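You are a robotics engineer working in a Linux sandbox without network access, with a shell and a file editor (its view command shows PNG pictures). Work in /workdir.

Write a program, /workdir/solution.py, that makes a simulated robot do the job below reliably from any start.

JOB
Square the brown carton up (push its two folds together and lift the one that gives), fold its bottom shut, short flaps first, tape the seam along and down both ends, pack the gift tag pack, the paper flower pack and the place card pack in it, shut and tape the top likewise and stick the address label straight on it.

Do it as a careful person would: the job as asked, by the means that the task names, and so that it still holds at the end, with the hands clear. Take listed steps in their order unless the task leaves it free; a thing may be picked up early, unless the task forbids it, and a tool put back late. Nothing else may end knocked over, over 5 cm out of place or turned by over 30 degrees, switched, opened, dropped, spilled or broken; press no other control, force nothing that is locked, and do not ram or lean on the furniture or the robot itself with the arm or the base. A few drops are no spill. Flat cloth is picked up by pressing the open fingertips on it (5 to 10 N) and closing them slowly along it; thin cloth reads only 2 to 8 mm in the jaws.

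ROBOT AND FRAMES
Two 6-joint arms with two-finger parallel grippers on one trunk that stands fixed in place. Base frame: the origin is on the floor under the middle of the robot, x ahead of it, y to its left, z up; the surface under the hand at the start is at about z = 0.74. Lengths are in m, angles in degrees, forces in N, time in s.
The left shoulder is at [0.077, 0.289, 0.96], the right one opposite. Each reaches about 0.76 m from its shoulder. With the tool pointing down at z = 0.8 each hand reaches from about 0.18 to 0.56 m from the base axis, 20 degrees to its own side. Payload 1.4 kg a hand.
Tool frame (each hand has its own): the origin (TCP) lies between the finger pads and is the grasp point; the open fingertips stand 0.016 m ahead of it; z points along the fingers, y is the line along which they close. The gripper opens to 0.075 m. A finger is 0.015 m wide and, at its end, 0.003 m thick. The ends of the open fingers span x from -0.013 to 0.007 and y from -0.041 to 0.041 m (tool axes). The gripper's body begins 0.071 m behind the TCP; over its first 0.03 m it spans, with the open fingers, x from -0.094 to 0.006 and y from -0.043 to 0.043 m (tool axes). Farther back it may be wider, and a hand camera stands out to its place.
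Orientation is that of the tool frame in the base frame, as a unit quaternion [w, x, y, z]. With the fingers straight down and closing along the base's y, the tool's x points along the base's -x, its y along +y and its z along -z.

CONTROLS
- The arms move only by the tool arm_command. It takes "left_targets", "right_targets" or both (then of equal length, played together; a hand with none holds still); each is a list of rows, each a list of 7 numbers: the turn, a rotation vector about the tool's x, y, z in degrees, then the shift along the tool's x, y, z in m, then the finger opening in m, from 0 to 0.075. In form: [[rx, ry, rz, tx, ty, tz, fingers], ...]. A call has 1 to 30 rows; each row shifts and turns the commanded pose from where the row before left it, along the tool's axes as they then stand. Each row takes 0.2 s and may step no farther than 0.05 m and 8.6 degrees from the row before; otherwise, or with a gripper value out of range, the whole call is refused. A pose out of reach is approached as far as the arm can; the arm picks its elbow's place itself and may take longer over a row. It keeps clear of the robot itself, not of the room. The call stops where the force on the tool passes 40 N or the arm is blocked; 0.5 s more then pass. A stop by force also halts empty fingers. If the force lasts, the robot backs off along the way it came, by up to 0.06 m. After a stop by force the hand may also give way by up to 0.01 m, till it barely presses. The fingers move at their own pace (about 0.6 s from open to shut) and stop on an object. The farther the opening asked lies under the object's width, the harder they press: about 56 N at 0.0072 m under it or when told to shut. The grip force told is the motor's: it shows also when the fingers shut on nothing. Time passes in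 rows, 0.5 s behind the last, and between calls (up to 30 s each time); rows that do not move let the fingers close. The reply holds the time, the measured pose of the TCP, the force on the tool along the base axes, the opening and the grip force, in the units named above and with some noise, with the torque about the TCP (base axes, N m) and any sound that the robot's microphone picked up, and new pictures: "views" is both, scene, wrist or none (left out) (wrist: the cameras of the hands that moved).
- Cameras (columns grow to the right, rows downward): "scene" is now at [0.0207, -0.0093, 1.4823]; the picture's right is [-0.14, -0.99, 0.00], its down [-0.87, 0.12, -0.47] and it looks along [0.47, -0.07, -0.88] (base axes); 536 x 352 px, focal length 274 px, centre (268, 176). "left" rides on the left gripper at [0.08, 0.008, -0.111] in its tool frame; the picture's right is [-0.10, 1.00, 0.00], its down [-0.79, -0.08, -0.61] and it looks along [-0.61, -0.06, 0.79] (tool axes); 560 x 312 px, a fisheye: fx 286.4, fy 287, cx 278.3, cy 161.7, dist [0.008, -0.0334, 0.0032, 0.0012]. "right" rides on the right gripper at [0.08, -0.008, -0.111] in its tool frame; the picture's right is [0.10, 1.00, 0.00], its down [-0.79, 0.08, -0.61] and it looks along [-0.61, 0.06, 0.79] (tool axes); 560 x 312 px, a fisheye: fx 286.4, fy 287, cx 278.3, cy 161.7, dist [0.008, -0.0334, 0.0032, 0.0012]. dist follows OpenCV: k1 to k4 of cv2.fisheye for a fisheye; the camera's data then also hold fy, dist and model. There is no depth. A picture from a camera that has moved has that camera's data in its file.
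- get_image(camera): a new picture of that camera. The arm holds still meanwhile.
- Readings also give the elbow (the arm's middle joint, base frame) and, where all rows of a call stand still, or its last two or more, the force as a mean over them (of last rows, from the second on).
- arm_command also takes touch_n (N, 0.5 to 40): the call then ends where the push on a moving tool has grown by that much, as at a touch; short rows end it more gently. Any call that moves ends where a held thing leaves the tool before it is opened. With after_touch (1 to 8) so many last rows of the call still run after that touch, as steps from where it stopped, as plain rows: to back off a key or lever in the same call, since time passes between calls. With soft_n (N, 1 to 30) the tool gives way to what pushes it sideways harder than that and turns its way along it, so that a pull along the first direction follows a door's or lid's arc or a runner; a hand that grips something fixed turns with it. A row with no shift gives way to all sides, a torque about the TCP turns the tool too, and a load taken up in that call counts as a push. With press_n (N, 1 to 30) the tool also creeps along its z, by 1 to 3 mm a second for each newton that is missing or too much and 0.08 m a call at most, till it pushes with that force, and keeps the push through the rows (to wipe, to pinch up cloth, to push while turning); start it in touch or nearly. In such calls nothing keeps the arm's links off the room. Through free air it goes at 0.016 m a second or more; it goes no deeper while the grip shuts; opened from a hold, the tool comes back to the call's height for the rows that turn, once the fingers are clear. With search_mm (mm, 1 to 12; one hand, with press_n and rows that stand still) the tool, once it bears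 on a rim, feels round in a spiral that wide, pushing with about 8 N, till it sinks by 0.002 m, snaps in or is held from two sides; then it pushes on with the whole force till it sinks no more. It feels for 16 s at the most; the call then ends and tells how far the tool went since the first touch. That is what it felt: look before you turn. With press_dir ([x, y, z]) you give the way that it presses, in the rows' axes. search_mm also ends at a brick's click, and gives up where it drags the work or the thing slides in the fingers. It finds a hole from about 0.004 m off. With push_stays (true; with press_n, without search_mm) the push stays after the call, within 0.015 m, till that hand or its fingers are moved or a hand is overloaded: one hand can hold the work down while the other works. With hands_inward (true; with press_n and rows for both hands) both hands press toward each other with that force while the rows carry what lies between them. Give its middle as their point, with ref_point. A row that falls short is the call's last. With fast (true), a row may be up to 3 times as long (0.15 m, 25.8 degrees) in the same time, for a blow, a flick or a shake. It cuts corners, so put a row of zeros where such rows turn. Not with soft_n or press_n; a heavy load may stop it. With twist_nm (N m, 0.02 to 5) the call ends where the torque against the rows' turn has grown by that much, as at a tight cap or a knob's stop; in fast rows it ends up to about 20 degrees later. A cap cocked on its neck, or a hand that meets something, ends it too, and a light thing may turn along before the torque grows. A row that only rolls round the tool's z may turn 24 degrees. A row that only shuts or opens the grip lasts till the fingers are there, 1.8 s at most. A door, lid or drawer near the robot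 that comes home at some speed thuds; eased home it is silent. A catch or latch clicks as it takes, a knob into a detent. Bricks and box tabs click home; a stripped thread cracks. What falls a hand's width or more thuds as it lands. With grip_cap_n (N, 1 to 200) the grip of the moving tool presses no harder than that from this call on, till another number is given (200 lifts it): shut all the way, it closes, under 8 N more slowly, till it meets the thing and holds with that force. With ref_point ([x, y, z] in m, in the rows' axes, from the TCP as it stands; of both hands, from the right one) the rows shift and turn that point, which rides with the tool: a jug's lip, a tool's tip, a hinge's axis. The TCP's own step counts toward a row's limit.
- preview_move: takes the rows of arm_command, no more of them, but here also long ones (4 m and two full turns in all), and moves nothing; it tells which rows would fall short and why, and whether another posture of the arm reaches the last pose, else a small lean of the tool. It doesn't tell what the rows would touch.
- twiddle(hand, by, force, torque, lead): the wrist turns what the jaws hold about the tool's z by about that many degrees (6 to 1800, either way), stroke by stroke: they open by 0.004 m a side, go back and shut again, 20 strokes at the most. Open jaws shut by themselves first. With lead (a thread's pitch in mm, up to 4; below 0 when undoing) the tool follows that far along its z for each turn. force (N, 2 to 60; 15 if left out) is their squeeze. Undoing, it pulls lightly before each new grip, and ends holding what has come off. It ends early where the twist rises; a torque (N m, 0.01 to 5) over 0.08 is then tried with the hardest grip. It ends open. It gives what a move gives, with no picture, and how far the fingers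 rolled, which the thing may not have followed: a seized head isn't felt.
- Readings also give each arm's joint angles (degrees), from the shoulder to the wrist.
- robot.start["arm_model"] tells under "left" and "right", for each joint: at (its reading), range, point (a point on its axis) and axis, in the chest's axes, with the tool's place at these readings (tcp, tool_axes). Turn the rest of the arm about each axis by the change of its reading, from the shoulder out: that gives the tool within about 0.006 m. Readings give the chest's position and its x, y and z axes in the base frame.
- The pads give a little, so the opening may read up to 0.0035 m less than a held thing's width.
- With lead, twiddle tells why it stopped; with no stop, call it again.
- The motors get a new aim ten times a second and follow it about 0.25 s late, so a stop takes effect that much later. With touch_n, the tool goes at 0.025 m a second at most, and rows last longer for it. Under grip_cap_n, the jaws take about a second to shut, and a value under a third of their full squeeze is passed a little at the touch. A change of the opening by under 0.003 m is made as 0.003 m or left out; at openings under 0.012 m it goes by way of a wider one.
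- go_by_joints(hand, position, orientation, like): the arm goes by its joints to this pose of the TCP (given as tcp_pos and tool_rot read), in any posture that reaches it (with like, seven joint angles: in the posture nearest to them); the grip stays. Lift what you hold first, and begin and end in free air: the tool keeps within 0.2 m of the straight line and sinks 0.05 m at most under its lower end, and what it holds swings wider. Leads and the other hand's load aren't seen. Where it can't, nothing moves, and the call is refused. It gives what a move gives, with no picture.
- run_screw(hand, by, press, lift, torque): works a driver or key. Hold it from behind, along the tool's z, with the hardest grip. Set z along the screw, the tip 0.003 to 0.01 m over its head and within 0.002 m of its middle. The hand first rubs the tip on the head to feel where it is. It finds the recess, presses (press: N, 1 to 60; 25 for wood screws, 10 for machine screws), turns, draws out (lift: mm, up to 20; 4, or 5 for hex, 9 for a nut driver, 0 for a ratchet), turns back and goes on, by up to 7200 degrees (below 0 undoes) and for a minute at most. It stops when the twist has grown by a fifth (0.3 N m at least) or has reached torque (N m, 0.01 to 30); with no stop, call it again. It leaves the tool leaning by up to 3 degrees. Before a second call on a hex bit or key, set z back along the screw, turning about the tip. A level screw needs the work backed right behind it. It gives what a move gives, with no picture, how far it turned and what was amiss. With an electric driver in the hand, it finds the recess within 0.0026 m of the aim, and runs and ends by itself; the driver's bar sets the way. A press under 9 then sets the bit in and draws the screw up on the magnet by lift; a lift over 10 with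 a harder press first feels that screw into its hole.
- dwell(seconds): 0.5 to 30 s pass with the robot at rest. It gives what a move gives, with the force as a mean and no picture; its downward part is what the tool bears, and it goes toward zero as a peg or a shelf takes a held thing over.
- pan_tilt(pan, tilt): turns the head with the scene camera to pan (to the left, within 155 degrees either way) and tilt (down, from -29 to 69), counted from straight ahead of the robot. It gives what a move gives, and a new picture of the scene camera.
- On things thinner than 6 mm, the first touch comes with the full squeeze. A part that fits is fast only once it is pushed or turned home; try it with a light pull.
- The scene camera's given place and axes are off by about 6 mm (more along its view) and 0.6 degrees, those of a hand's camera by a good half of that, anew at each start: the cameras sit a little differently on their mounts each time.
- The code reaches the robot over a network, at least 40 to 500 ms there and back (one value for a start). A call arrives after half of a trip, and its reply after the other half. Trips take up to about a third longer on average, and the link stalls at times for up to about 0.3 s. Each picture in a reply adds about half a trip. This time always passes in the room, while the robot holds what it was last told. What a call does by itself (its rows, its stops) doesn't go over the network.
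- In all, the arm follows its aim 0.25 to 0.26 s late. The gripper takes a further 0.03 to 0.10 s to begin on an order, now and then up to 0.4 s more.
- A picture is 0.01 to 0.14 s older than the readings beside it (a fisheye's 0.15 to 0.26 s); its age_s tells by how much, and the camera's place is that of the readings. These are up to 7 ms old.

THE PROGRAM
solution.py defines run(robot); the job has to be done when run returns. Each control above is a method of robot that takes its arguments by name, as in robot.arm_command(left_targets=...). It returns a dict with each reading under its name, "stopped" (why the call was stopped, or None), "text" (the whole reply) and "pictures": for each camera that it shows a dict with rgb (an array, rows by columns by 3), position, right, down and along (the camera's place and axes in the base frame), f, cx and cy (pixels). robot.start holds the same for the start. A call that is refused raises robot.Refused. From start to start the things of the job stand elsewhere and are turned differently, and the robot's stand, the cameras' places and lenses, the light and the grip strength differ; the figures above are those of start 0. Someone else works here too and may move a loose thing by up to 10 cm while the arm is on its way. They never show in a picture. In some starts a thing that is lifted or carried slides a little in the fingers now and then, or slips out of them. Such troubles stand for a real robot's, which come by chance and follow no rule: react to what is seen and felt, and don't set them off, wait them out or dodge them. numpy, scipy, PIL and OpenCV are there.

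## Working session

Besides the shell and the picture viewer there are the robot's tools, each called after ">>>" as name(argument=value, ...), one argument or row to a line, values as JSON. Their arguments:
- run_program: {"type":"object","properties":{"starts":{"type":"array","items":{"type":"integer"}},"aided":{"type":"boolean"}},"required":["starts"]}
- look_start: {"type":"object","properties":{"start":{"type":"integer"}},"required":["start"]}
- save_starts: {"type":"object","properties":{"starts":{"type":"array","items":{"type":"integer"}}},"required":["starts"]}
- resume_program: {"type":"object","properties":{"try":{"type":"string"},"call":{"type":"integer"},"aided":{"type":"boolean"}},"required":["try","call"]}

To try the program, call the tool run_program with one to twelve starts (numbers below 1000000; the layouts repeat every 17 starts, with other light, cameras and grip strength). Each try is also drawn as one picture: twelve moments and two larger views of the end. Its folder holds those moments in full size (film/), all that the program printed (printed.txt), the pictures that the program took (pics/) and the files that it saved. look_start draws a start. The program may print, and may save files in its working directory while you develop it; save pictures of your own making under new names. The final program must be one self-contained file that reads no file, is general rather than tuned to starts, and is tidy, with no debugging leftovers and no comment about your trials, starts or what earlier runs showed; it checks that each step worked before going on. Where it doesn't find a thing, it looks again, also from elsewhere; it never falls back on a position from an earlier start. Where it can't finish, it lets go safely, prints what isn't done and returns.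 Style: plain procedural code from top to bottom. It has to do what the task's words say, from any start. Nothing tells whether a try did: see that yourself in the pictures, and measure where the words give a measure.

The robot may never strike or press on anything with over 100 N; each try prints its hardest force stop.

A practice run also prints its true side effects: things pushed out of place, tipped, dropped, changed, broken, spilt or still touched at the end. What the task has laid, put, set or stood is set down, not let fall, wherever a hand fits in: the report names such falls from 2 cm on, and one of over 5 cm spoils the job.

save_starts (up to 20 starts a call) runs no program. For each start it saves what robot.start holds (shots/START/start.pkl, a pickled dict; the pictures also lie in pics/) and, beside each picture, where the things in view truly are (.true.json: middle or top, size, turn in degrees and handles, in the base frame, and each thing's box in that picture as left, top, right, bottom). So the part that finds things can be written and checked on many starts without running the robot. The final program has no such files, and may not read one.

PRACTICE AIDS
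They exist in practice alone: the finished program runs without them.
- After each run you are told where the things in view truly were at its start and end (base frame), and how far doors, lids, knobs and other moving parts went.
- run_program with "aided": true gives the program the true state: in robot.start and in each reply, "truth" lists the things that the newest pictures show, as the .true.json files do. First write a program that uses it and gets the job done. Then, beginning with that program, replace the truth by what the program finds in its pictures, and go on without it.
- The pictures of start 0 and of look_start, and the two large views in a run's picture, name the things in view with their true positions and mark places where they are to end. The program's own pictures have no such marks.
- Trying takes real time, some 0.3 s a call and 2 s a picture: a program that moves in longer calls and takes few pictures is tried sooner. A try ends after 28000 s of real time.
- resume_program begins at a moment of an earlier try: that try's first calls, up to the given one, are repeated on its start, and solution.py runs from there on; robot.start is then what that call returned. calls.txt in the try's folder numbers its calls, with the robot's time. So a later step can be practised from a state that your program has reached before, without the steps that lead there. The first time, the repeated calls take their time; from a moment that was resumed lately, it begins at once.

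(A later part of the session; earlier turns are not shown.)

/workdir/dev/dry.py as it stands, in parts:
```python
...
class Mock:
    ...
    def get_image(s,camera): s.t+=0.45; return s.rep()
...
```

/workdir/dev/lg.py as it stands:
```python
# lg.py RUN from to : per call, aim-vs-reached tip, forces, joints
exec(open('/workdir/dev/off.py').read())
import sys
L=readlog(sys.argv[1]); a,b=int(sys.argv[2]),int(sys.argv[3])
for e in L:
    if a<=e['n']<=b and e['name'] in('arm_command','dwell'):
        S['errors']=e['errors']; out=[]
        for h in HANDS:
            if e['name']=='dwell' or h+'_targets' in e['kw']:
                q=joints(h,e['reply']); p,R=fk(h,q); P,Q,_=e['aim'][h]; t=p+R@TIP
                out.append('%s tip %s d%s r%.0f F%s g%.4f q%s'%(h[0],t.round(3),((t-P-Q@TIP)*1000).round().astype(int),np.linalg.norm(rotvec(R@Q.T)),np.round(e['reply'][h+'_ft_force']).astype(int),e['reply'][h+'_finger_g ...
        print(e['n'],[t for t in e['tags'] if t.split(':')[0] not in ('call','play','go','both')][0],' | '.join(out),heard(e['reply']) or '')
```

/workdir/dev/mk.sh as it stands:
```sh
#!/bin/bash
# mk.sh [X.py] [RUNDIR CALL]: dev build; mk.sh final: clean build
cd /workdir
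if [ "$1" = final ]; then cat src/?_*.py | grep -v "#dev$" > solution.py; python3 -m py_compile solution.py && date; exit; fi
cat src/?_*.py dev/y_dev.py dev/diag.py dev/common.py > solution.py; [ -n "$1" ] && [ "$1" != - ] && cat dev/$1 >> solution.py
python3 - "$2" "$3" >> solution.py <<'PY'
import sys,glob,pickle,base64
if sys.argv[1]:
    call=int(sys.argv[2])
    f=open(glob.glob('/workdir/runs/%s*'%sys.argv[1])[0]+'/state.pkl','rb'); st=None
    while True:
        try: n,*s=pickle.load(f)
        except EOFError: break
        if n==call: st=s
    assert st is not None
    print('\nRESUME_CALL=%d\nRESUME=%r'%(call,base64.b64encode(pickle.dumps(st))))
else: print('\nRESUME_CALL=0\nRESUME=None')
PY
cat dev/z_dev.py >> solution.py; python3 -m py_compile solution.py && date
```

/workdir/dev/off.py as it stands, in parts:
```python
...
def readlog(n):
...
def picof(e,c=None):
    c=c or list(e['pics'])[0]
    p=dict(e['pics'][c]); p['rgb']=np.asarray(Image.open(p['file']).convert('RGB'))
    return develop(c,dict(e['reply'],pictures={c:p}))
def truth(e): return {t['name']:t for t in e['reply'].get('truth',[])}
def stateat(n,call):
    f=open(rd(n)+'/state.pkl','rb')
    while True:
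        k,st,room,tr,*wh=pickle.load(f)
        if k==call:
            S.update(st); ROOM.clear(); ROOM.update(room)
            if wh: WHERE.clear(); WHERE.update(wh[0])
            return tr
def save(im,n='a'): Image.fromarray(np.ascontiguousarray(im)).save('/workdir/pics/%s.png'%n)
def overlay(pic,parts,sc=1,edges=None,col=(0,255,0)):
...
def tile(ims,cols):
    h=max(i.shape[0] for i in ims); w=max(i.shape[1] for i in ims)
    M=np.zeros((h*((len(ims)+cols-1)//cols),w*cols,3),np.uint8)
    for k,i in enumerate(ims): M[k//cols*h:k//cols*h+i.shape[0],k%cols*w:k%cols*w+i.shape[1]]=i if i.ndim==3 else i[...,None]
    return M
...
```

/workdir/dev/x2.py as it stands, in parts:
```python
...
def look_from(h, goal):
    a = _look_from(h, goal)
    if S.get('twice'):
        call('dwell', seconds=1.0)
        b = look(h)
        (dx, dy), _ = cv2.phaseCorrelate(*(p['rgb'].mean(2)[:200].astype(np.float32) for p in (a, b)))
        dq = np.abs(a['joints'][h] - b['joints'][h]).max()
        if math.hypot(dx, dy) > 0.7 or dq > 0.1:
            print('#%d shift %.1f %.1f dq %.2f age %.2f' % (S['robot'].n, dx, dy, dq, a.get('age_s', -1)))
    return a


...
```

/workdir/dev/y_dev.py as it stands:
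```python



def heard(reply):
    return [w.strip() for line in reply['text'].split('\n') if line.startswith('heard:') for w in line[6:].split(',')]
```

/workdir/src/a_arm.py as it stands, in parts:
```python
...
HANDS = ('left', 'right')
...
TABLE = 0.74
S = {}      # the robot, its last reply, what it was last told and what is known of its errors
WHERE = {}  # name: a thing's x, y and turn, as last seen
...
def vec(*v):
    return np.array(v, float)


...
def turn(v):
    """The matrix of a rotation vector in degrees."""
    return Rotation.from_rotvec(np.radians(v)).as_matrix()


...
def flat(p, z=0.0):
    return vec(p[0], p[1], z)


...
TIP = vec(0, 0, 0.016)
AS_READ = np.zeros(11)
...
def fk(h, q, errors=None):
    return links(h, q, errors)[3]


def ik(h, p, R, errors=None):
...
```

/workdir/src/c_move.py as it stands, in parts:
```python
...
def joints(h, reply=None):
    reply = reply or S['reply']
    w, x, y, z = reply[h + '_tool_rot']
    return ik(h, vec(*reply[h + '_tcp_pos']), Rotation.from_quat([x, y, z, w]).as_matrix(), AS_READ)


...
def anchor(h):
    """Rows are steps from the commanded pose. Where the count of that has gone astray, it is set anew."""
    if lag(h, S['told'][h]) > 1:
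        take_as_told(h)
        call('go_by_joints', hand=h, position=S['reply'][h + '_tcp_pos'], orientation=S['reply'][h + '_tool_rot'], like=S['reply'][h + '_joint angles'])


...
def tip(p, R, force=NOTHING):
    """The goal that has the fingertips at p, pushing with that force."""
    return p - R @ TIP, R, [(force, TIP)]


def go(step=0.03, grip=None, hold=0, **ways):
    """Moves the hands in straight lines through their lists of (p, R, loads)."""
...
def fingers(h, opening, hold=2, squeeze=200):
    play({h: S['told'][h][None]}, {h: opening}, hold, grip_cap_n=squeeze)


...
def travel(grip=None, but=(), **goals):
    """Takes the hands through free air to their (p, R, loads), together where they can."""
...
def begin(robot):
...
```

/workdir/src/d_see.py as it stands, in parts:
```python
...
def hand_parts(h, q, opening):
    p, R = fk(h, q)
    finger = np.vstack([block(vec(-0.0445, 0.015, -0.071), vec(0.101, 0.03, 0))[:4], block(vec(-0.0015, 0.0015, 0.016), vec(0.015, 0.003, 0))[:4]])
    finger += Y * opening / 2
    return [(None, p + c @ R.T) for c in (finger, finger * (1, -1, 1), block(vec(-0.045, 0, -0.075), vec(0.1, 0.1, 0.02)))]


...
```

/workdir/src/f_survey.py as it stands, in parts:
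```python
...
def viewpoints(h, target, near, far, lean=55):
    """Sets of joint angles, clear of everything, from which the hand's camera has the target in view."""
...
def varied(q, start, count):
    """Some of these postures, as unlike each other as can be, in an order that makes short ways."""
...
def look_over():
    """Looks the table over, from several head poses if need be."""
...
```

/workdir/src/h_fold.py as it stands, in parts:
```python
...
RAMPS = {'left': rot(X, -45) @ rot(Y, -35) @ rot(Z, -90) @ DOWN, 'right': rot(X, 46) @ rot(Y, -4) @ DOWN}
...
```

```bash
cd /workdir; cat > /tmp/rows.py <<'E'
exec(open('/workdir/dev/off.py').read())
import sys
r,n,h=sys.argv[1],int(sys.argv[2]),sys.argv[3]
L=readlog(r); E={e['n']:e for e in L}
stateat(r,n-1)
p,R=fk(h,S['told'][h],AS_READ)
def show(p,R):
    q=ik(h,p,R,AS_READ); P,Q=fk(h,q); print((P+Q@TIP).round(3),q.round(1),Q[:,2].round(2),Q[:,0].round(2))
show(p,R)
for row in E[n]['kw'][h+'_targets']:
    p=p+R@vec(*row[3:6]); R=R@turn(row[:3]); show(p,R)
print(E[n]['reply']['text'][:300])
E
python3 /tmp/rows.py 082_start23 116 left; python3 dev/lg.py 079_start6 105 120 | grep fold_long; python3 dev/lg.py 082_start20 100 130 | grep fold_long
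```

```text
[ 0.555 -0.166  1.008] [ 45.5  58.4  22.   40.1  88.1 -28.1] [ 0.58 -0.59 -0.57] [ 0.01  0.7  -0.71]
[ 0.555 -0.166  1.001] [ 45.5  59.   22.   40.2  88.1 -28. ] [ 0.57 -0.58 -0.58] [ 0.01  0.71 -0.71]
[ 0.555 -0.166  0.993] [ 45.5  56.8  28.1  36.5  88.1 -28. ] [ 0.57 -0.58 -0.58] [ 0.    0.71 -0.71]
[ 0.555 -0.166  0.986] [ 45.5  55.2  32.9  33.3  88.1 -28. ] [ 0.57 -0.58 -0.58] [ 0.    0.71 -0.71]
[ 0.555 -0.166  0.978] [ 45.5  54.1  36.6  30.6  88.1 -28. ] [ 0.57 -0.58 -0.58] [ 0.    0.71 -0.71]
[ 0.549 -0.164  0.966] [ 45.6  53.7  38.9  30.5  87.5 -27.7] [ 0.55 -0.58 -0.6 ] [-0.01  0.72 -0.7 ]
[ 0.537 -0.162  0.96 ] [ 46.2  51.4  43.5  29.8  87.7 -27.3] [ 0.53 -0.57 -0.63] [-0.02  0.73 -0.68]
[ 0.526 -0.159  0.953] [ 46.8  49.4  47.4  29.4  87.8 -26.8] [ 0.52 -0.56 -0.65] [-0.04  0.74 -0.67]
[ 0.514 -0.156  0.947] [ 47.4  47.6  50.9  29.2  88.  -26.3] [ 0.5  -0.55 -0.67] [-0.05  0.75 -0.66]
[ 0.502 -0.153  0.942] [ 48.   46.   54.1  29.2  88.1 -25.7] [ 0.49 -0.54 -0.69] [-0.06  0.76 -0.64]
[ 0.493 -0.151  0.935] [ 48.5  44.7  57.2  28.7  88.3 -25.3] [ 0.47 -0.53 -0.7 ] [-0.07  0.77 -0.63]
[ 0.483 -0.148  0.929] [ 49.1  43.4  60.   28.4  88.5 -24.9] [ 0.46 -0.52 -0.72] [-0.08  0.78 -0.62]
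t: 233.3
left_tcp_pos: [0.4689, -0.1499, 0.9625]
left_tool_rot: [0.395, 0.554, 0.726, -0.098]
left_ft_force: [3.4, -4.6, 0.9]
left_ft_torque: [0.03, 0.04, -0.02]
left_finger_gap: 0.0
left_gripper_force: 41.2
left_joint angles: [49.1, 44.0, 0.0, 59.0, 29.0, 88.3, -24.9]
left_elbow: [0.1929, 0.1461, 1
113 fold_long_flaps:1265 l tip [ 0.512 -0.156  0.977] d[ 2 -1  6] r1 F[ 3  2 12] g0.0000 q[40 63 17] | r tip [ 0.364 -0.23   0.966] d[ 5 -5 -5] r2 F[-6  0  8] g0.0000 q[14 98 69] 
114 fold_long_flaps:1266 l tip [ 0.462 -0.151  0.908] d[ 2  4 -2] r1 F[ 2 -1  8] g0.0000 q[36 85  1] | r tip [ 0.401 -0.227  0.908] d[-9 -2 -2] r2 F[-1 -1  9] g0.0000 q[28 94 62] 
115 fold_long_flaps:1267 l tip [ 0.462 -0.151  0.908] d[ 2  4 -2] r1 F[1 0 8] g0.0000 q[36 85  1] | r tip [ 0.401 -0.227  0.907] d[-9 -2 -3] r2 F[-2  0  7] g0.0000 q[28 94 62] 
116 fold_long_flaps:1270 l tip [ 0.483 -0.155  0.994] d[1 0 1] r0 F[-5  5 -1] g0.0000 q[36 66 19] | r tip [ 0.386 -0.224  0.992] d[-1  1 -1] r1 F[ 0  0 -1] g0.0000 q[20 87 76] 
122 fold_long_flaps:1271 l tip [ 0.486 -0.127  0.966] d[-4  3 -5] r2 F[ 3 -1 12] g0.0000 q[37 72 20] | r tip [ 0.346 -0.208  0.967] d[ 5 -4 -4] r2 F[-4  0  6] g0.0000 q[ 12 103  68] 
123 fold_long_flaps:1272 l tip [ 0.44  -0.127  0.908] d[ 1  4 -2] r1 F[ 2  0 10] g0.0000 q[33 92  4] | r tip [ 0.384 -0.205  0.908] d[-8 -3 -2] r2 F[-2 -1  9] g0.0000 q[25 99 60] 
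124 fold_long_flaps:1273 l tip [ 0.44  -0.127  0.908] d[ 1  4 -2] r1 F[0 1 9] g0.0000 q[33 92  4] | r tip [ 0.384 -0.205  0.908] d[-8 -3 -2] r2 F[-2 -1  9] g0.0000 q[25 99 60] 
125 fold_long_flaps:1276 l tip [ 0.462 -0.13   0.99 ] d[ 1  0 -2] r0 F[ 0  0 -2] g0.0000 q[32 73 22] | r tip [ 0.368 -0.203  0.993] d[-1  1  0] r0 F[-3  1 -1] g0.0000 q[16 91 75] 
```

```bash
cd /workdir; cat > dev/x4.py <<'E'


def run(robot):
    import time
    begin(robot)
    look_over()
    h = 'left'
    qs = varied(viewpoints(h, flat(WHERE['flat carton'], TABLE), 0.3, 0.42), joints(h), 6)
    for k, q in enumerate(qs):
        travel(grip=0.075, left=(*fk(h, q), []))
        if k >= 4:
            for pause in (0, 0.2, 0.2, 0.3, 0.5, 1.5):
                time.sleep(pause)
                r = S['robot'].get_image(camera=h)
                print(k, S['robot'].n, r.get('t'), sorted(r)[:30] if k == 4 and pause == 0 else '')
    for k in (4, 5):
        travel(grip=0.075, left=(*fk(h, qs[k]), []))
        fingers(h, 0.075, hold=0)
        for pause in (0, 0.3, 1.5):
            time.sleep(pause)
            r = S['robot'].get_image(camera=h)
            print(k, S['robot'].n, r.get('t'))
    travel(grip=0.075, left=(*fk(h, vec(50, 26, 61, 59, 60, 0)), []))
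    travel(grip=0.0, left=tip(vec(0.555, -0.166, 1.012), RAMPS['left']))
    for pause in (0, 0.3, 2):
        time.sleep(pause)
        r = S['robot'].get_image(camera='scene')
    go(left=[tip(vec(0.555, -0.166, 0.978), RAMPS['left'])], step=0.008)
    for pause in (0, 2):
        time.sleep(pause)
        r = S['robot'].get_image(camera='scene')
    print(S['robot'].n)
E
dev/mk.sh x4.py
```

```text
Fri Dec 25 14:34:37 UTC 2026
```

>>> run_program(
  starts=[23],
  aided=true,
)

```text
start 23: the program ran to its end; ended at 52 s after 38 calls; force stops 0; side effects: none; picture: runs/083_start23/film.png
truly, at the start (base frame, m): brown carton middle [0.433, -0.206, 0.742], turned -85.0 degrees; gift tag pack middle [0.306, -0.029, 0.752], turned -80.0 degrees; brown carton inside top [0.394, -0.209, 0.818], turned -85.0 degrees; paper flower pack middle [0.355, 0.135, 0.757], turned 76.0 degrees; place card pack middle [0.464, 0.098, 0.755], turned 61.0 degrees; address label middle [0.577, 0.051, 0.815], turned -83.0 degrees; brown carton front bottom flap middle [0.35, -0.214, 0.742], turned to 0.0 degrees (shut 90.0, open 0.0); brown carton left bottom flap middle [0.35, -0.178, 0.748], turned to 0.0 degrees (shut 90.0, open 0.0); brown carton back bottom flap middle [0.364, -0.363, 0.751], turned to 0.0 degrees (shut 90.0, open 0.0); brown carton left wall middle [0.43, -0.171, 0.748], turned to 2.0 degrees (shut 90.0, open 0.0); brown carton back wall middle [0.447, -0.355, 0.751], turned to 178.0 degrees (shut 90.0, open 0.0); brown carton left top flap middle [0.51, -0.163, 0.748], turned to 0.0 degrees (shut 90.0, open 0.0); brown carton front top flap middle [0.517, -0.198, 0.742], turned to 0.0 degrees (shut 90.0, open 0.0); brown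 carton back top flap middle [0.531, -0.347, 0.751], turned to 0.0 degrees (shut 90.0, open 0.0); blue tape gun middle [0.504, -0.569, 0.769], turned 4.0 degrees
truly, at the end (base frame, m): brown carton middle [0.433, -0.206, 0.742], turned -85.0 degrees; gift tag pack middle [0.306, -0.029, 0.752], turned -80.0 degrees; brown carton inside top [0.394, -0.209, 0.818], turned -85.0 degrees; paper flower pack middle [0.355, 0.135, 0.757], turned 76.0 degrees; place card pack middle [0.464, 0.098, 0.755], turned 61.0 degrees; address label middle [0.577, 0.051, 0.815], turned -83.0 degrees; brown carton left top flap middle [0.51, -0.163, 0.748], turned to 0.0 degrees (shut 90.0, open 0.0); brown carton front top flap middle [0.517, -0.198, 0.742], turned to 0.0 degrees (shut 90.0, open 0.0); brown carton left wall middle [0.43, -0.171, 0.748], turned to 2.0 degrees (shut 90.0, open 0.0); label feeder middle [0.61, 0.054, 0.777], turned -83.0 degrees; carton leaflet middle [0.777, -0.25, 0.873], turned -90.0 degrees; brown carton left bottom flap middle [0.35, -0.178, 0.748], turned to 0.0 degrees (shut 90.0, open 0.0); brown carton back top flap middle [0.531, -0.347, 0.751], turned to 0.0 degrees (shut 90.0, open 0.0); brown carton front bottom flap middle [0.35, -0.214, 0.742], turned to 0.0 degrees (shut 90.0, open 0.0); brown carton back wall middle [0.447, -0.355, 0.751], turned to 178.0 degrees (shut 90.0, open 0.0); brown carton back bottom flap middle [0.364, -0.363, 0.751], turned to 0.0 degrees (shut 90.0, open 0.0)
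truly, parts that move: brown carton front bottom flap turns from 90 (shut) to 0 (open) degrees: 0 at the start, 0 to 0 on the way, 0 at the end; brown carton left bottom flap turns from 90 (shut) to 0 (open) degrees: 0 at the start, 0 to 0 on the way, 0 at the end; brown carton back bottom flap turns from 90 (shut) to 0 (open) degrees: 0 at the start, 0 to 0 on the way, 0 at the end; brown carton left wall turns from 90 (shut) to 0 (open) degrees: 2 at the start, 2 to 2 on the way, 2 at the end; brown carton back wall turns from 90 (shut) to 0 (open) degrees: 178 at the start, 178 to 178 on the way, 178 at the end; brown carton left top flap turns from 90 (shut) to 0 (open) degrees: 0 at the start, 0 to 0 on the way, 0 at the end; brown carton front top flap turns from 90 (shut) to 0 (open) degrees: 0 at the start, 0 to 0 on the way, 0 at the end; brown carton back top flap turns from 90 (shut) to 0 (open) degrees: 0 at the start, 0 to 0 on the way, 0 at the end
4 8 None ['pictures', 'stopped', 'taken', 'text', 'truth']
4 9 None 
4 10 None 
4 11 None 
4 12 None 
4 13 None 
5 15 None 
5 16 None 
5 17 None 
5 18 None 
5 19 None 
5 20 None 
4 23 None
4 24 None
4 25 None
5 28 None
5 29 None
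5 30 None
38
```

```bash
cd /workdir; python3 - <<'E'
exec(open('/workdir/dev/off.py').read())
r='083_start23'
L=readlog(r); E={e['n']:e for e in L}
def g(n,c='left'): return np.asarray(Image.open(E[n]['pics'][c]['file']).convert('L')).astype(np.float32)
for ns,ref in ((range(8,14),13),(range(15,21),20),((23,24,25),13),((28,29,30),20)):
    for n in ns:
        (dx,dy),resp=cv2.phaseCorrelate(g(ref)[:130],g(n)[:130],cv2.createHanningWindow((560,130),cv2.CV_32F))
        p=E[n]['pics']['left']
        print(n,E[n]['reply']['text'][:60].replace('\n',' '),E[n]['reply']['taken'],p['age_s'],np.round(p['position'],4),'shift %.1f %.1f'%(dx,dy))
    print()
stateat('082_start23',60)
ims=[]
for n in (33,34,35,37,38):
    pic=picof(E[n]); S['reply']=E[n]['reply']
    ims.append(overlay(pic,hand_parts('left',joints('left'),0.0),4,col=(255,0,0))[100:600,800:1400])
    print(n,joints('left').round(1),pic['age_s'])
save(tile(ims,3))
E
```

```text
8 taken  0.224 [0.3944 0.0078 0.9993] shift -22.4 8.6
9 taken  0.252 [0.3947 0.0075 0.9962] shift -26.2 10.0
10 taken  0.224 [0.3943 0.0077 0.9968] shift -25.8 9.8
11 taken  0.252 [0.3942 0.0077 0.9967] shift -15.9 6.8
12 taken  0.248 [0.3944 0.0077 0.9972] shift -0.3 0.6
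13 taken  0.226 [0.3944 0.0076 0.9972] shift -0.0 0.5

15 taken  0.226 [ 0.3093 -0.0185  1.0092] shift 47.9 6.4
16 taken  0.231 [ 0.3091 -0.0186  1.0099] shift 33.4 4.4
17 taken  0.236 [ 0.3091 -0.0185  1.0098] shift 29.8 2.7
18 taken  0.231 [ 0.3085 -0.0182  1.0087] shift 7.0 1.2
19 taken  0.238 [ 0.3084 -0.0181  1.0087] shift 0.1 0.4
20 taken  0.228 [ 0.3083 -0.0181  1.0087] shift 0.0 0.5

23 taken  0.231 [0.3944 0.0069 0.9983] shift -32.1 20.6
24 taken  0.226 [0.3944 0.0069 0.9984] shift -18.9 11.0
25 taken  0.227 [0.3946 0.0071 0.999 ] shift 1.3 3.3

28 taken  0.229 [ 0.3098 -0.0182  1.0089] shift 32.5 4.8
29 taken  0.235 [ 0.3098 -0.0182  1.0089] shift 17.7 3.3
30 taken  0.236 [ 0.3089 -0.0178  1.0079] shift -3.5 0.5

33 [ 45.1  60.1  22.1  39.6  89.7 -29.8] 0.103
34 [ 45.1  60.1  22.1  39.6  89.7 -29.8] 0.108
35 [ 45.1  60.1  22.1  39.6  89.7 -29.8] 0.111
37 [ 45.1  61.7  26.6  39.   89.7 -30. ] 0.106
38 [ 45.1  61.7  26.6  39.   89.7 -30. ] 0.119
```

View /workdir/pics/a.png

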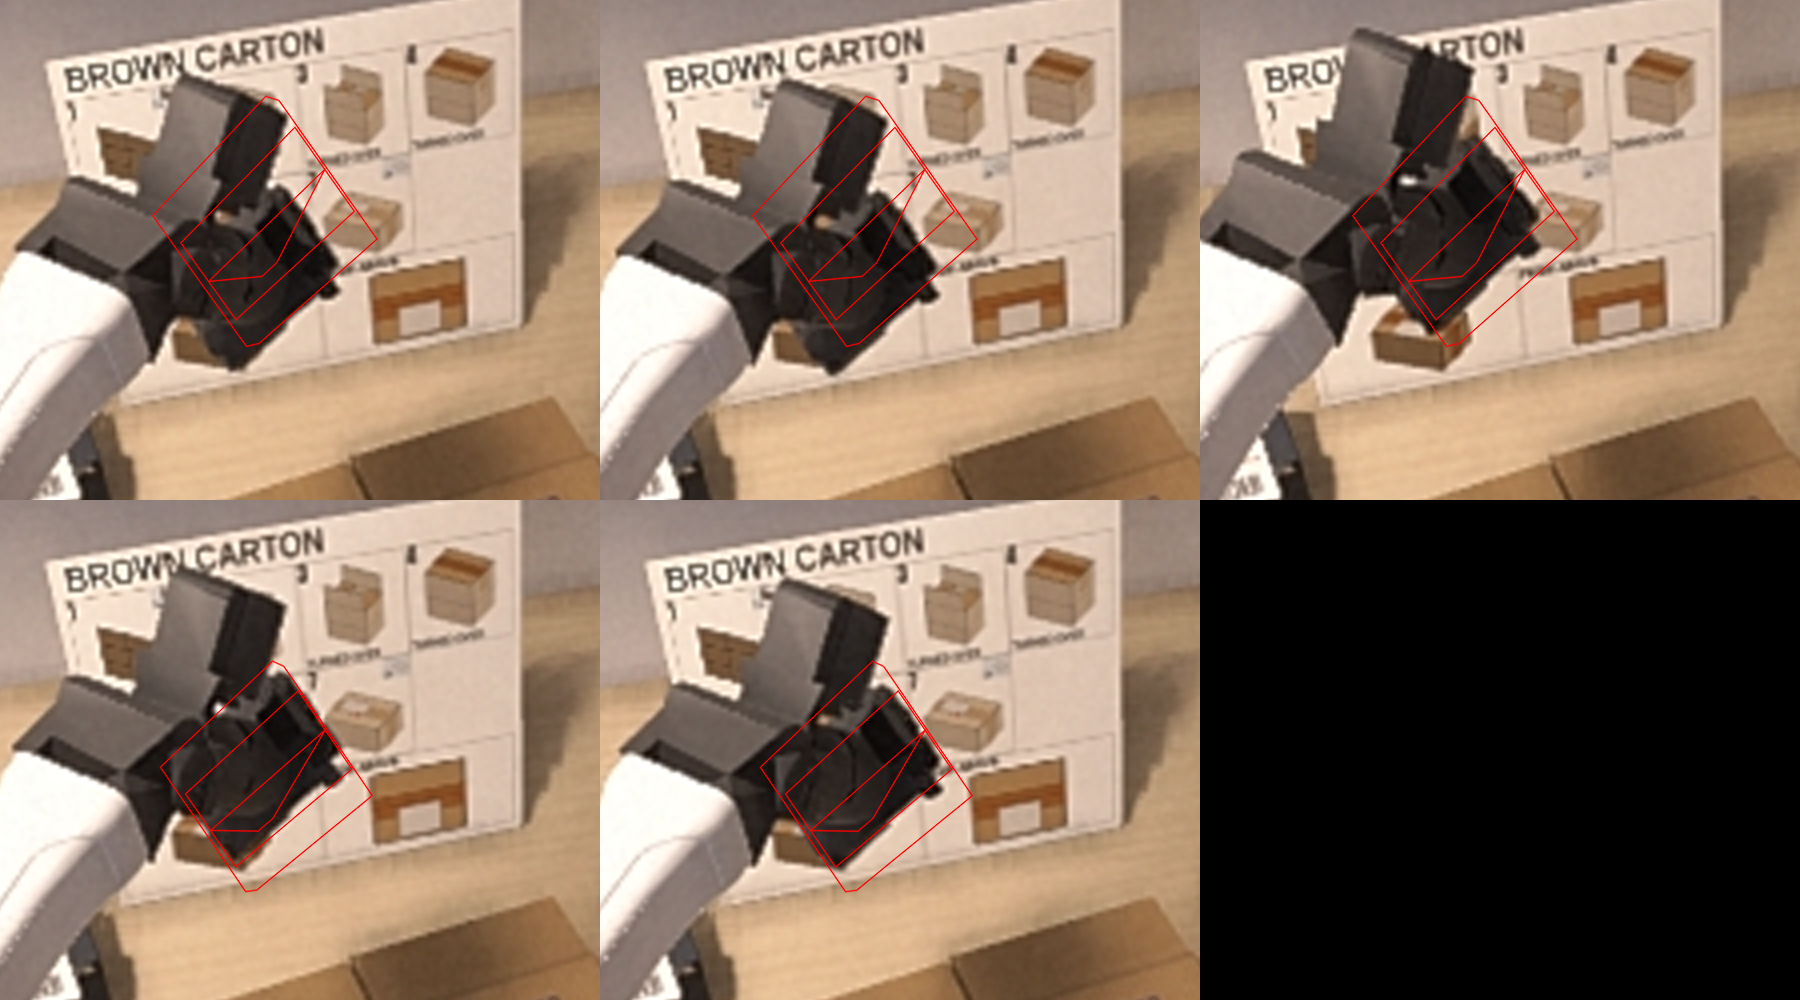

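```bash
cd /workdir
python3 - <<'E'
exec(open('/workdir/dev/off.py').read())
import collections
skip=('call','play','go','both','travel','approach','fingers','look_from','<listcomp>','<genexpr>','roll','steer','dabs','let_go','<dictcomp>')
T=collections.defaultdict(dict)
runs=('082_start20','082_start8','082_start15','082_start23','079_start0','079_start3','079_start6','081_start6','076_start9','076_start10')
for r in runs:
    for e in readlog(r):
        if e['name']=='arm_command':
            t=[t.split(':')[0] for t in e['tags'] if t.split(':')[0] not in skip][0]
            for h in HANDS:
                if h+'_targets' in e['kw']:
                    q=e['reply'][h+'_joint angles']; d=T[(t,h[0])]; a=d.get(r,(999,999)); d[r]=(min(a[0],q[3]),min(a[1],q[5],180-q[5]))
for k,d in T.items():
    if min(v[0] for v in d.values())<48 or min(v[1] for v in d.values())<22: print('%-22s'%(k[0]+' '+k[1]),' '.join('%3d/%-3d'%d[r] if r in d else '   -   ' for r in runs))
E
```

```text
look_round l            40/25   48/32   49/41   32/38   30/43   42/24   35/38     -       -       -   
reach_over r            19/88   69/87  112/90   28/89   45/83   15/83   30/89     -     19/60   22/71 
take_gun r              61/88   88/88  122/89   48/89   58/86   64/88   48/89     -     44/59   38/71 
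lay_gun r               55/88   77/87   76/89   57/88   78/83   60/88   57/89     -     33/60   19/71 
line_up l               15/71   40/69   58/70     -       -     19/71     -       -     15/83   18/87 
watch l                 62/84   68/84   41/82   21/77   66/84   62/84   47/83   59/84   53/82   19/79 
spread_long_flaps r     44/43   40/41   39/43   36/42   45/44   48/43   37/43     -     37/42   31/44 
fold_short_flaps l      65/57   76/55   68/56   62/55   75/56   73/55   64/55     -     59/55   33/60 
fold_long_flaps l       44/80   49/83     -     20/84   50/81   46/84   24/83     -     29/83   19/79 
swing_gun r             70/46   86/46     -       -     87/48   71/51   70/49     -     66/47   37/44 
push_round l            49/70   61/69     -     68/68   58/69   51/69   46/69     -     52/68   17/69 
push_round r            59/50   58/48     -     16/50   57/51   58/50   49/50     -     27/50   44/51 
tip_over l              70/27   77/28     -       -     70/25   62/24   70/23     -     68/20   65/24 
tip_over r              99/17  100/15     -       -    102/17   98/18   96/16     -     94/16   83/16 
spread_short_flaps l    60/57   71/57     -       -     66/57   58/56     -       -     53/55   34/58 
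take_pack r             17/88   89/87     -       -       -       -       -       -     24/87   47/89 
reach_over l            95/74     -       -       -       -       -       -       -     27/54   72/57 
clear_hands r           92/88   79/87   92/89   16/56   44/49   15/83  124/36     -       -       -   
run r                     -       -       -       -       -       -       -    103/17   90/89   93/88 
get_ready l               -       -       -       -       -       -       -       -     28/43   27/35 
reach_folds r             -       -       -       -       -       -       -       -     91/61   47/62 
ease_creases r            -       -       -       -       -       -       -       -     90/60   45/61 
tape_half l               -       -       -       -       -       -       -       -     58/56   27/57 
```

```bash
cd /workdir; cat runs/082_start15/printed.txt | cut -c1-260 | head -20; python3 dev/lg.py 082_start15 66 135 | cut -c1-230; python3 - <<'E'
exec(open('/workdir/dev/off.py').read())
L=readlog('082_start15')
for e in L:
    t=truth(e)
    if 60<e['n']<140 and 'brown carton' in t and 'scene' in e['pics']:
        print(e['n'],t['brown carton']['centre'],t['brown carton']['yaw'],{k[13:]:x.get('now') for k,x in t.items() if 'wall' in k or 'bottom flap' in k})
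E
```

```text
#42 find #42 find #54 layi #74 easi #88 squa  [3 0] -0 sh2 [41 -8 -1]
#101 stan  [  2 -10] 1 sh-8 [ 43 -17   1]
depth 0.039 #133 fold_short_flaps (16, 0.17) [  0 -52] -7 sh-47 [ 44 -22  40]
Trouble in folding the bottom shut: the carton does not look as it should
   at #133 t271 [('fold_shut', 1292), ('fold_short_flaps', 1256), ('watch', 1980), ('watch', 997)]
#155 insist (28, 0.17) [  0 -52] -7 sh-47 [ 44 -22  40]
Trouble in folding the bottom shut: the carton does not look as it should
   at #155 t334 [('watch', 1980), ('watch', 997)]
#177 insist (40, 0.15) [  0 -52] -7 sh-47 [ 44 -22  40]
Trouble in folding the bottom shut: the carton does not look as it should
   at #177 t409 [('watch', 1980), ('watch', 997)]
#199 insist (52, 0.17) [  0 -52] -7 sh-47 [ 44 -22  40]
Trouble in folding the bottom shut: the carton does not look as it should
   at #199 t491 [('watch', 1980), ('watch', 997)]
#203 taki Not done: folding the bottom shut; taping one half of the bottom; turning the carton round for the bottom; taping the other half of the bottom; tipping the carton over; standing it on its bottom; spreading the top flaps; packing the gift tag pack; pa
67 flex:1098 l tip [0.411 0.08  0.756] d[-1  1  1] r0 F[-1  0  1] g0.0000 q[ 34 117   6] | r tip [ 0.403 -0.325  0.754] d[-1  1 -1] r0 F[0 0 1] g0.0000 q[ 31 121  14] 
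68 flex:1099 l tip [0.411 0.079 0.738] d[-1  0  3] r0 F[-6  3  9] g0.0000 q[ 37 117   2] | r tip [ 0.403 -0.324  0.743] d[-1  2  7] r1 F[-6 -6 21] g0.0000 q[ 34 121  12] 
69 flex:1102 l tip [0.411 0.072 0.739] d[-1  0  0] r0 F[-1  2  4] g0.0000 q[ 37 116   2] | r tip [ 0.405 -0.318  0.754] d[0 1 1] r1 F[ 0 -1  1] g0.0000 q[ 31 122  14] 
70 flex:1104 l tip [0.411 0.069 0.74 ] d[ 0 -1  1] r0 F[-2  4  4] g0.0000 q[ 37 116   2] | r tip [ 0.403 -0.3    0.753] d[-1  2  0] r1 F[ 2 -5  0] g0.0000 q[ 31 123  12] 
71 flex:1107 l tip [0.412 0.068 0.74 ] d[ 1 -2  1] r1 F[-1  5  0] g0.0000 q[ 37 116   1] | r tip [ 0.407 -0.256  0.856] d[1 3 1] r1 F[ 0 -5  1] g0.0000 q[ 15 118  29] 
72 flex:1110 l tip [0.412 0.068 0.74 ] d[ 1 -2  1] r1 F[-1  6  0] g0.0000 q[ 37 116   1] | r tip [ 0.407 -0.256  0.856] d[1 3 1] r1 F[ 0 -4  1] g0.0000 q[ 15 118  30] 
73 flex:1111 l tip [0.412 0.068 0.74 ] d[ 1 -2  1] r1 F[-2  3 -1] g0.0000 q[ 37 116   2] | r tip [ 0.407 -0.301  0.764] d[2 4 1] r1 F[-1 -2  2] g0.0000 q[ 29 123  14] 
74 flex:1113 l tip [0.41  0.082 0.786] d[-2  1 -1] r0 F[ 1  0 -1] g0.0000 q[ 29 116  11] | r tip [ 0.405 -0.327  0.791] d[ 0  1 -1] r0 F[ 0  1 -2] g0.0000 q[ 26 119  22] 
75 travel:394 l tip [0.404 0.078 0.789] d[-8 -2  2] r2 F[ 0 -1 -2] g0.0000 q[ 28 116  13] | r tip [ 0.399 -0.324  0.789] d[-5  4 -2] r19 F[ 2 -1 -1] g0.0000 q[ 21 124  18] 
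77 square:1150 l tip [0.405 0.078 0.75 ] d[-1  0  1] r0 F[0 0 1] g0.0000 q[ 34 117   5] | r tip [ 0.399 -0.324  0.755] d[0 1 0] r0 F[0 0 2] g0.0000 q[ 26 127  10] 
78 square:1151 l tip [0.402 0.062 0.74 ] d[-4 -3  1] r1 F[ 1 13  5] g0.0000 q[ 36 116   3] | r tip [ 0.399 -0.302  0.746] d[0 5 1] r2 F[ -1 -18   4] g0.0000 q[ 28 127   8] 
79 square:1153 l tip [0.403 0.067 0.753] d[-3  2 -3] r0 F[-1  4 -2] g0.0000 q[ 34 116   7] | r tip [ 0.402 -0.175  0.886] d[ 1  4 -1] r1 F[-3 -6  0] g0.0000 q[29 91 59] 
80 square:1157 l tip [0.402 0.017 0.753] d[-3  5 -3] r1 F[0 3 0] g0.0000 q[ 38 118  -7] | r tip [ 0.398 -0.188  0.879] d[-3 10 -9] r4 F[-1 -4  5] g0.0000 q[33 90 63] 
81 square:1159 l tip [0.408 0.221 0.937] d[ 0  1 -3] r0 F[-1  1 -2] g0.0000 q[  9 105  47] 
82 square:1160 r tip [ 0.402 -0.104  0.84 ] d[0 1 2] r0 F[4 1 5] g0.0000 q[48 73 70] 
83 square:1161 l tip [0.409 0.222 0.938] d[ 0  2 -2] r0 F[0 0 0] g0.0000 q[  9 105  47] | r tip [ 0.402 -0.104  0.84 ] d[-1  1  2] r1 F[ 1 -1  6] g0.0000 q[48 73 70] 
84 square:1162 r tip [ 0.4   -0.293  0.939] d[ 1  2 -1] r0 F[2 0 0] g0.0000 q[  8 104  52] 
85 travel:394 l tip [0.328 0.02  0.972] d[ -80 -200   32] r62 F[-1  0 -2] g0.0750 q[ 8 96 50] | r tip [ 0.33  -0.231  0.974] d[-69  64  34] r63 F[2 1 2] g0.0749 q[ -9 113  61] 
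89 travel:394 l tip [0.151 0.541 0.984] d[-179  521   10] r131 F[-2 -3 -2] g0.0750 q[ 6 93 84] 
90 travel:394 r tip [ 0.276 -0.078  0.949] d[-54 154 -25] r64 F[ 0 -4 -1] g0.0699 q[ 11 116  51] 
92 stand_up:1189 r tip [ 0.324 -0.08   0.894] d[0 0 1] r0 F[ 0 -2  1] g0.0699 q[ 17 122  27] 
93 stand_up:1190 r tip [ 0.34  -0.081  0.924] d[ 4 -1  9] r3 F[1 1 1] g0.0028 q[ 15 120  28] 
94 stand_up:1196 r tip [ 0.422 -0.171  1.014] d[0 2 0] r0 F[-4 -3 -3] g0.0027 q[24 69 82] 
95 stand_up:1197 r tip [ 0.503 -0.174  0.951] d[ 7 -1  9] r3 F[-4 -3  6] g0.0027 q[39 61 73] 
96 fingers:362 r tip [ 0.497 -0.17   0.944] d[1 2 2] r1 F[ 0 -1  0] g0.0497 q[39 61 74] 
97 stand_up:1199 r tip [ 0.467 -0.171  0.988] d[ 1  2 -1] r0 F[-2 -1 -1] g0.0497 q[23 79 63] 
98 travel:394 l tip [ 0.355 -0.043  1.018] d[ 205 -583   34] r132 F[-3  4 -2] g0.0750 q[25 64 65] | r tip [ 0.357 -0.298  1.015] d[-110 -125   25] r50 F[-1  0  0] g0.0748 q[ 0 95 76] 
102 travel:394 l tip [ 0.375 -0.147  1.014] d[  18 -104   -2] r32 F[ 1 -2  2] g0.0000 q[23 81 25] | r tip [ 0.476 -0.186  1.016] d[119 110  -1] r69 F[-5  1 -2] g0.0000 q[41 50 84] 
104 spread_long_flaps:1217 l tip [ 0.34  -0.149  0.966] d[1 0 4] r1 F[ 1  0 11] g0.0000 q[21 96 12] | r tip [ 0.522 -0.187  0.963] d[9 1 1] r4 F[-2  0  8] g0.0000 q[54 39 81] 
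105 spread_long_flaps:1218 l tip [ 0.374 -0.149  1.02 ] d[-1  0 -1] r0 F[-2  4 -3] g0.0000 q[23 80 26] | r tip [ 0.478 -0.187  1.02 ] d[ 0  2 -1] r4 F[ 7 -2  2] g0.0000 q[41 49 85] 
106 travel:394 l tip [ 0.353 -0.042  1.016] d[-22 107  -5] r32 F[0 0 1] g0.0750 q[24 66 64] | r tip [ 0.354 -0.294  1.016] d[-124 -105   -5] r69 F[3 0 2] g0.0750 q[-1 95 76] 
110 travel:394 l tip [0.423 0.006 1.012] d[70 48 -5] r38 F[ 0 -1 -2] g0.0000 q[16 85 45] | r tip [ 0.426 -0.34   1.014] d[ 73 -45  -3] r36 F[ 2 -2  1] g0.0000 q[17 82 85] 
112 fold_short_flaps:1250 l tip [ 0.421 -0.025  0.952] d[-3  2 -1] r0 F[-3  2 -1] g0.0000 q[20 94 30] | r tip [ 0.426 -0.31   0.952] d[ 0  0 -1] r0 F[ 2 -2  0] g0.0000 q[24 87 82] 
113 fold_short_flaps:1251 l tip [ 0.426 -0.098  0.868] d[ 2 -5 13] r3 F[-4  5 14] g0.0000 q[44 69 41] | r tip [ 0.439 -0.236  0.867] d[13  8 12] r5 F[-4  1 16] g0.0000 q[ 15 113  38] 
114 fold_short_flaps:1252 l tip [ 0.426 -0.098  0.868] d[ 2 -5 13] r3 F[-2  3 13] g0.0000 q[44 69 41] | r tip [ 0.439 -0.236  0.866] d[13  8 12] r5 F[-4 -1 16] g0.0000 q[ 15 113  38] 
115 fold_short_flaps:1255 l tip [ 0.424 -0.062  1.008] d[ 0  1 -1] r0 F[ 2 -3  1] g0.0000 q[26 72 46] | r tip [ 0.426 -0.273  1.007] d[ 0  1 -1] r0 F[-4  2 -2] g0.0000 q[18 81 84] 
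116 travel:394 l tip [ 0.35  -0.041  1.016] d[-74  22   7] r36 F[-1  2 -2] g0.0750 q[23 67 63] | r tip [ 0.353 -0.294  1.015] d[-72 -20   7] r37 F[ 1 -2  0] g0.0750 q[-1 95 76] 
120 travel:394 l tip [0.15  0.542 0.983] d[-202  584  -33] r131 F[ 0 -1  0] g0.0750 q[ 6 93 83] | r tip [ 0.15  -0.54   0.983] d[-202 -246  -33] r132 F[ 1 -2  0] g0.0750 q[ 7 92 82] 
122 travel:394 l tip [ 0.361 -0.096  1.018] d[ 211 -636   34] r132 F[-4  5 -4] g0.0750 q[39 41 73] | r tip [ 0.324 -0.334  1.007] d[174 206  23] r118 F[ 1 -1  0] g0.0750 q[-10 106  71] 
126 travel:394 l tip [0.153 0.542 0.981] d[-208  641  -35] r132 F[3 4 1] g0.0750 q[ 6 93 83] | r tip [ 0.151 -0.541  0.983] d[-175 -208  -26] r117 F[ 0  1 -2] g0.0750 q[ 7 92 82] 
128 travel:394 l tip [ 0.362 -0.091  1.017] d[ 212 -631   33] r132 F[-4  5 -4] g0.0750 q[37 45 71] | r tip [ 0.364 -0.342  1.015] d[214 198  31] r132 F[0 0 0] g0.0750 q[ 5 89 81] 
132 travel:394 l tip [0.151 0.543 0.984] d[-213  633  -33] r131 F[1 2 0] g0.0750 q[ 6 93 84] | r tip [ 0.151 -0.54   0.984] d[-213 -197  -32] r131 F[-1  1  0] g0.0750 q[ 7 92 82] 
134 clear_hands:1886 r tip [ 0.151 -0.54   0.984] d[1 0 0] r0 F[ 0  0 -1] g0.0750 q[ 7 92 82] 
135 fingers:362 l tip [0.151 0.543 0.984] d[1 3 0] r0 F[0 1 0] g0.0750 q[ 6 93 84] 
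91 [0.408, -0.082, 0.742] -91.0 {'back bottom flap': 0.1, 'back wall': 87.7, 'left bottom flap': -0.0, 'right bottom flap': 0.0, 'front bottom flap': 0.0, 'left wall': 92.3, 'right wall': 92.3}
99 [0.347, -0.148, 0.861] -90.0 {'right bottom flap': 0.0, 'left bottom flap': -0.0, 'front bottom flap': 0.2, 'right wall': 82.1, 'left wall': 82.1, 'back bottom flap': 1.5, 'back wall': 97.9}
103 [0.347, -0.148, 0.861] -90.0 {'front bottom flap': 0.2, 'back bottom flap': 1.5, 'right bottom flap': 0.0, 'left bottom flap': -0.0, 'back wall': 97.9, 'right wall': 82.1, 'left wall': 82.1}
107 [0.347, -0.148, 0.861] -90.0 {'right bottom flap': 0.0, 'left bottom flap': -0.0, 'front bottom flap': -9.4, 'right wall': 82.2, 'left wall': 82.2, 'back bottom flap': -14.8, 'back wall': 97.8}
111 [0.347, -0.148, 0.861] -90.0 {'left bottom flap': -0.0, 'right bottom flap': 0.0, 'left wall': 82.2, 'right wall': 82.2, 'front bottom flap': -9.4, 'back bottom flap': -14.8, 'back wall': 97.8}
117 [0.344, -0.183, 0.859] -43.0 {'left bottom flap': 7.3, 'front bottom flap': -18.0, 'right bottom flap': 0.9, 'left wall': 43.0, 'back bottom flap': -13.6, 'right wall': 43.0, 'back wall': 137.0}
121 [0.344, -0.183, 0.859] -43.0 {'front bottom flap': -18.0}
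123 [0.344, -0.183, 0.859] -43.0 {'left bottom flap': 7.3, 'front bottom flap': -18.0, 'left wall': 43.0, 'back bottom flap': -13.6, 'right bottom flap': 0.9, 'back wall': 137.0, 'right wall': 43.0}
127 [0.344, -0.183, 0.859] -43.0 {'front bottom flap': -18.0}
129 [0.344, -0.183, 0.859] -43.0 {'left bottom flap': 7.3, 'front bottom flap': -18.0, 'left wall': 43.0, 'right bottom flap': 0.9, 'back bottom flap': -13.6, 'right wall': 43.0, 'back wall': 137.0}
133 [0.344, -0.183, 0.859] -43.0 {'front bottom flap': -18.0}
139 [0.344, -0.183, 0.859] -43.0 {'left bottom flap': 7.3, 'front bottom flap': -18.0, 'left wall': 43.0, 'right bottom flap': 0.9, 'back bottom flap': -13.6, 'right wall': 43.0, 'back wall': 137.0}
```

```bash
cd /workdir; cat runs/082_start8/printed.txt | cut -c1-330 | head -30; cat /tmp/g2.py | head -30; python3 - <<'E'
exec(open('/workdir/dev/off.py').read())
for k in sorted(LAY):
    print(k,{n[:6]:np.round(v,2).tolist() for n,v in LAY[k].items()} if isinstance(LAY[k],dict) else LAY[k])
E
```

```text
#43 find #43 find #55 layi #75 easi #89 squa  [ 0 -6] -2 sh1 [ 40 -17   1]
#102 stan  [ 2 -7] -1 sh-4 [ 43 -17   0]
depth 0.053 height 0.003 #130 fold 
#160 tapi #178 push_round (10, 0.59) [ 1 -7] -1 sh-3 [ 45 -17  69]
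#187 turn tape [-4 -2 23] tape [ 0  0 52] tape [-2 -1 38] tape [-2  1 55] #292 tapi #311 tipp  [0 3] -1 sh-3 [ 37 -20  -6]
#333 stan  [ 1 -7] -1 sh-3 [ 41 -21   0]
has_moved False ('carton', 0.22, 0.26)
#349 spread_short_flaps (8, 0.49) [ 0 -7] -0 sh-3 [ 41 -21   1]
#349 spre   #354 ['take_pack:1695', 'pack:1767'] right hand out of reach, approached as far as the arm can: row 2 (row 2: the arm would meet the robot's body; short by 0.012 m and 0.0 degrees)
Trouble in packing the gift tag pack: a move is out of reach
   at #354 t666 [('pack', 1767), ('take_pack', 1695)]
  #368 ['take_pack:1695', 'pack:1767'] right hand out of reach, approached as far as the arm can: row 2 (row 2: the arm would meet the robot's body; short by 0.006 m and 0.0 degrees)
Trouble in packing the gift tag pack: a move is out of reach
   at #368 t695 [('pack', 1767), ('take_pack', 1695)]
  #382 ['take_pack:1695', 'pack:1767'] right hand out of reach, approached as far as the arm can: row 2 (row 2: the arm would meet the robot's body; short by 0.007 m and 0.0 degrees)
Trouble in packing the gift tag pack: a move is out of reach
   at #382 t725 [('pack', 1767), ('take_pack', 1695)]
  #396 ['take_pack:1695', 'pack:1767'] right hand out of reach, approached as far as the arm can: row 2 (row 2: the arm would meet the robot's body; short by 0.007 m and 0.0 degrees)
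Trouble in packing the gift tag pack: a move is out of reach
   at #396 t755 [('pack', 1767), ('take_pack', 1695)]
#401 taki Not done: packing the gift tag pack; packing the paper flower pack; packing the place card pack; looking the packed carton over; folding the top shut; taping one half of the top; turning the carton round for the top; taping the other half of the top; sticking the label on; putting the tape gun back.
exec(open('/workdir/dev/off.py').read())
GUNS={10:(0.52,-0.64,5),11:(0.54,-0.56,0),14:(0.49,-0.58,10),15:(0.36,-0.41,0),16:(0.48,-0.55,25)}
def setup(k):
    reset(); T=LAY[k]
    c=T['brown carton']; note('flat carton',np.r_[(flat(c['centre'])-rot(Z,c['yaw']+90)@Y*0.075)[:2],c['yaw']+90])
    g=T.get('blue tape gun'); g=(*g['centre'][:2],g['yaw']) if g else GUNS[k]
    note('gun',np.r_[(flat(g)+rot(Z,g[2])@vec(0.141,-0.05,0))[:2],g[2]])
    t=T['address label']; note('feeder',np.r_[(flat(t['centre'])+rot(Z,t['yaw']+90)@X*0.033)[:2],t['yaw']+90])
    for n in PACKS: note(n,np.r_[T[n]['centre'][:2],wrap(T[n]['yaw'],180)])
    note_surroundings()
def idx(g): return [i for i,m in enumerate(MOVING_GRIPS) if m is g][0]
def sc(grip,to): return [round(ease('right', at_handle(grip, WHERE['gun'], 0.01), 0.055))]+[round(leeway(ik('right', *at_handle(grip, v, 0.04)[:2]))) for v in (WHERE['gun'], to)]
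if __name__=='__main__':
  for k in range(17):
    setup(k); P=parking_place(); home=WHERE['gun'].copy()
    g=moving_grip(P); a=(idx(g),sc(g,P)); note('gun',P); del ROOM['flat carton']; g=moving_grip(home)
    print(k,home.round(2),P.round(2),a,(idx(g),sc(g,home)), round(leeway(ik('right',*at_handle(TAPING_GRIP,P)[:2]))))
  land=[(0.491,-0.621,60),(0.566,-0.504,86),(0.517,-0.626,112),(0.595,-0.658,91),(0.504,-0.693,84),(0.524,-0.649,101),(0.52,-0.695,96),(0.51,-0.69,120),(0.45,-0.55,130),(0.58,-0.6,70),(0.4,-0.6,100)]
  for g in land:
    setup(0); P=parking_place(); del ROOM['flat carton']
    note('gun',np.r_[(flat(g)+rot(Z,g[2])@vec(0.141,-0.05,0))[:2],g[2]])
    m=moving_grip(P); print(g,idx(m),sc(m,P))Traceback (most recent call last):
  File "<stdin>", line 2, in <module>
TypeError: '<' not supported between instances of 'dict' and 'dict'
```

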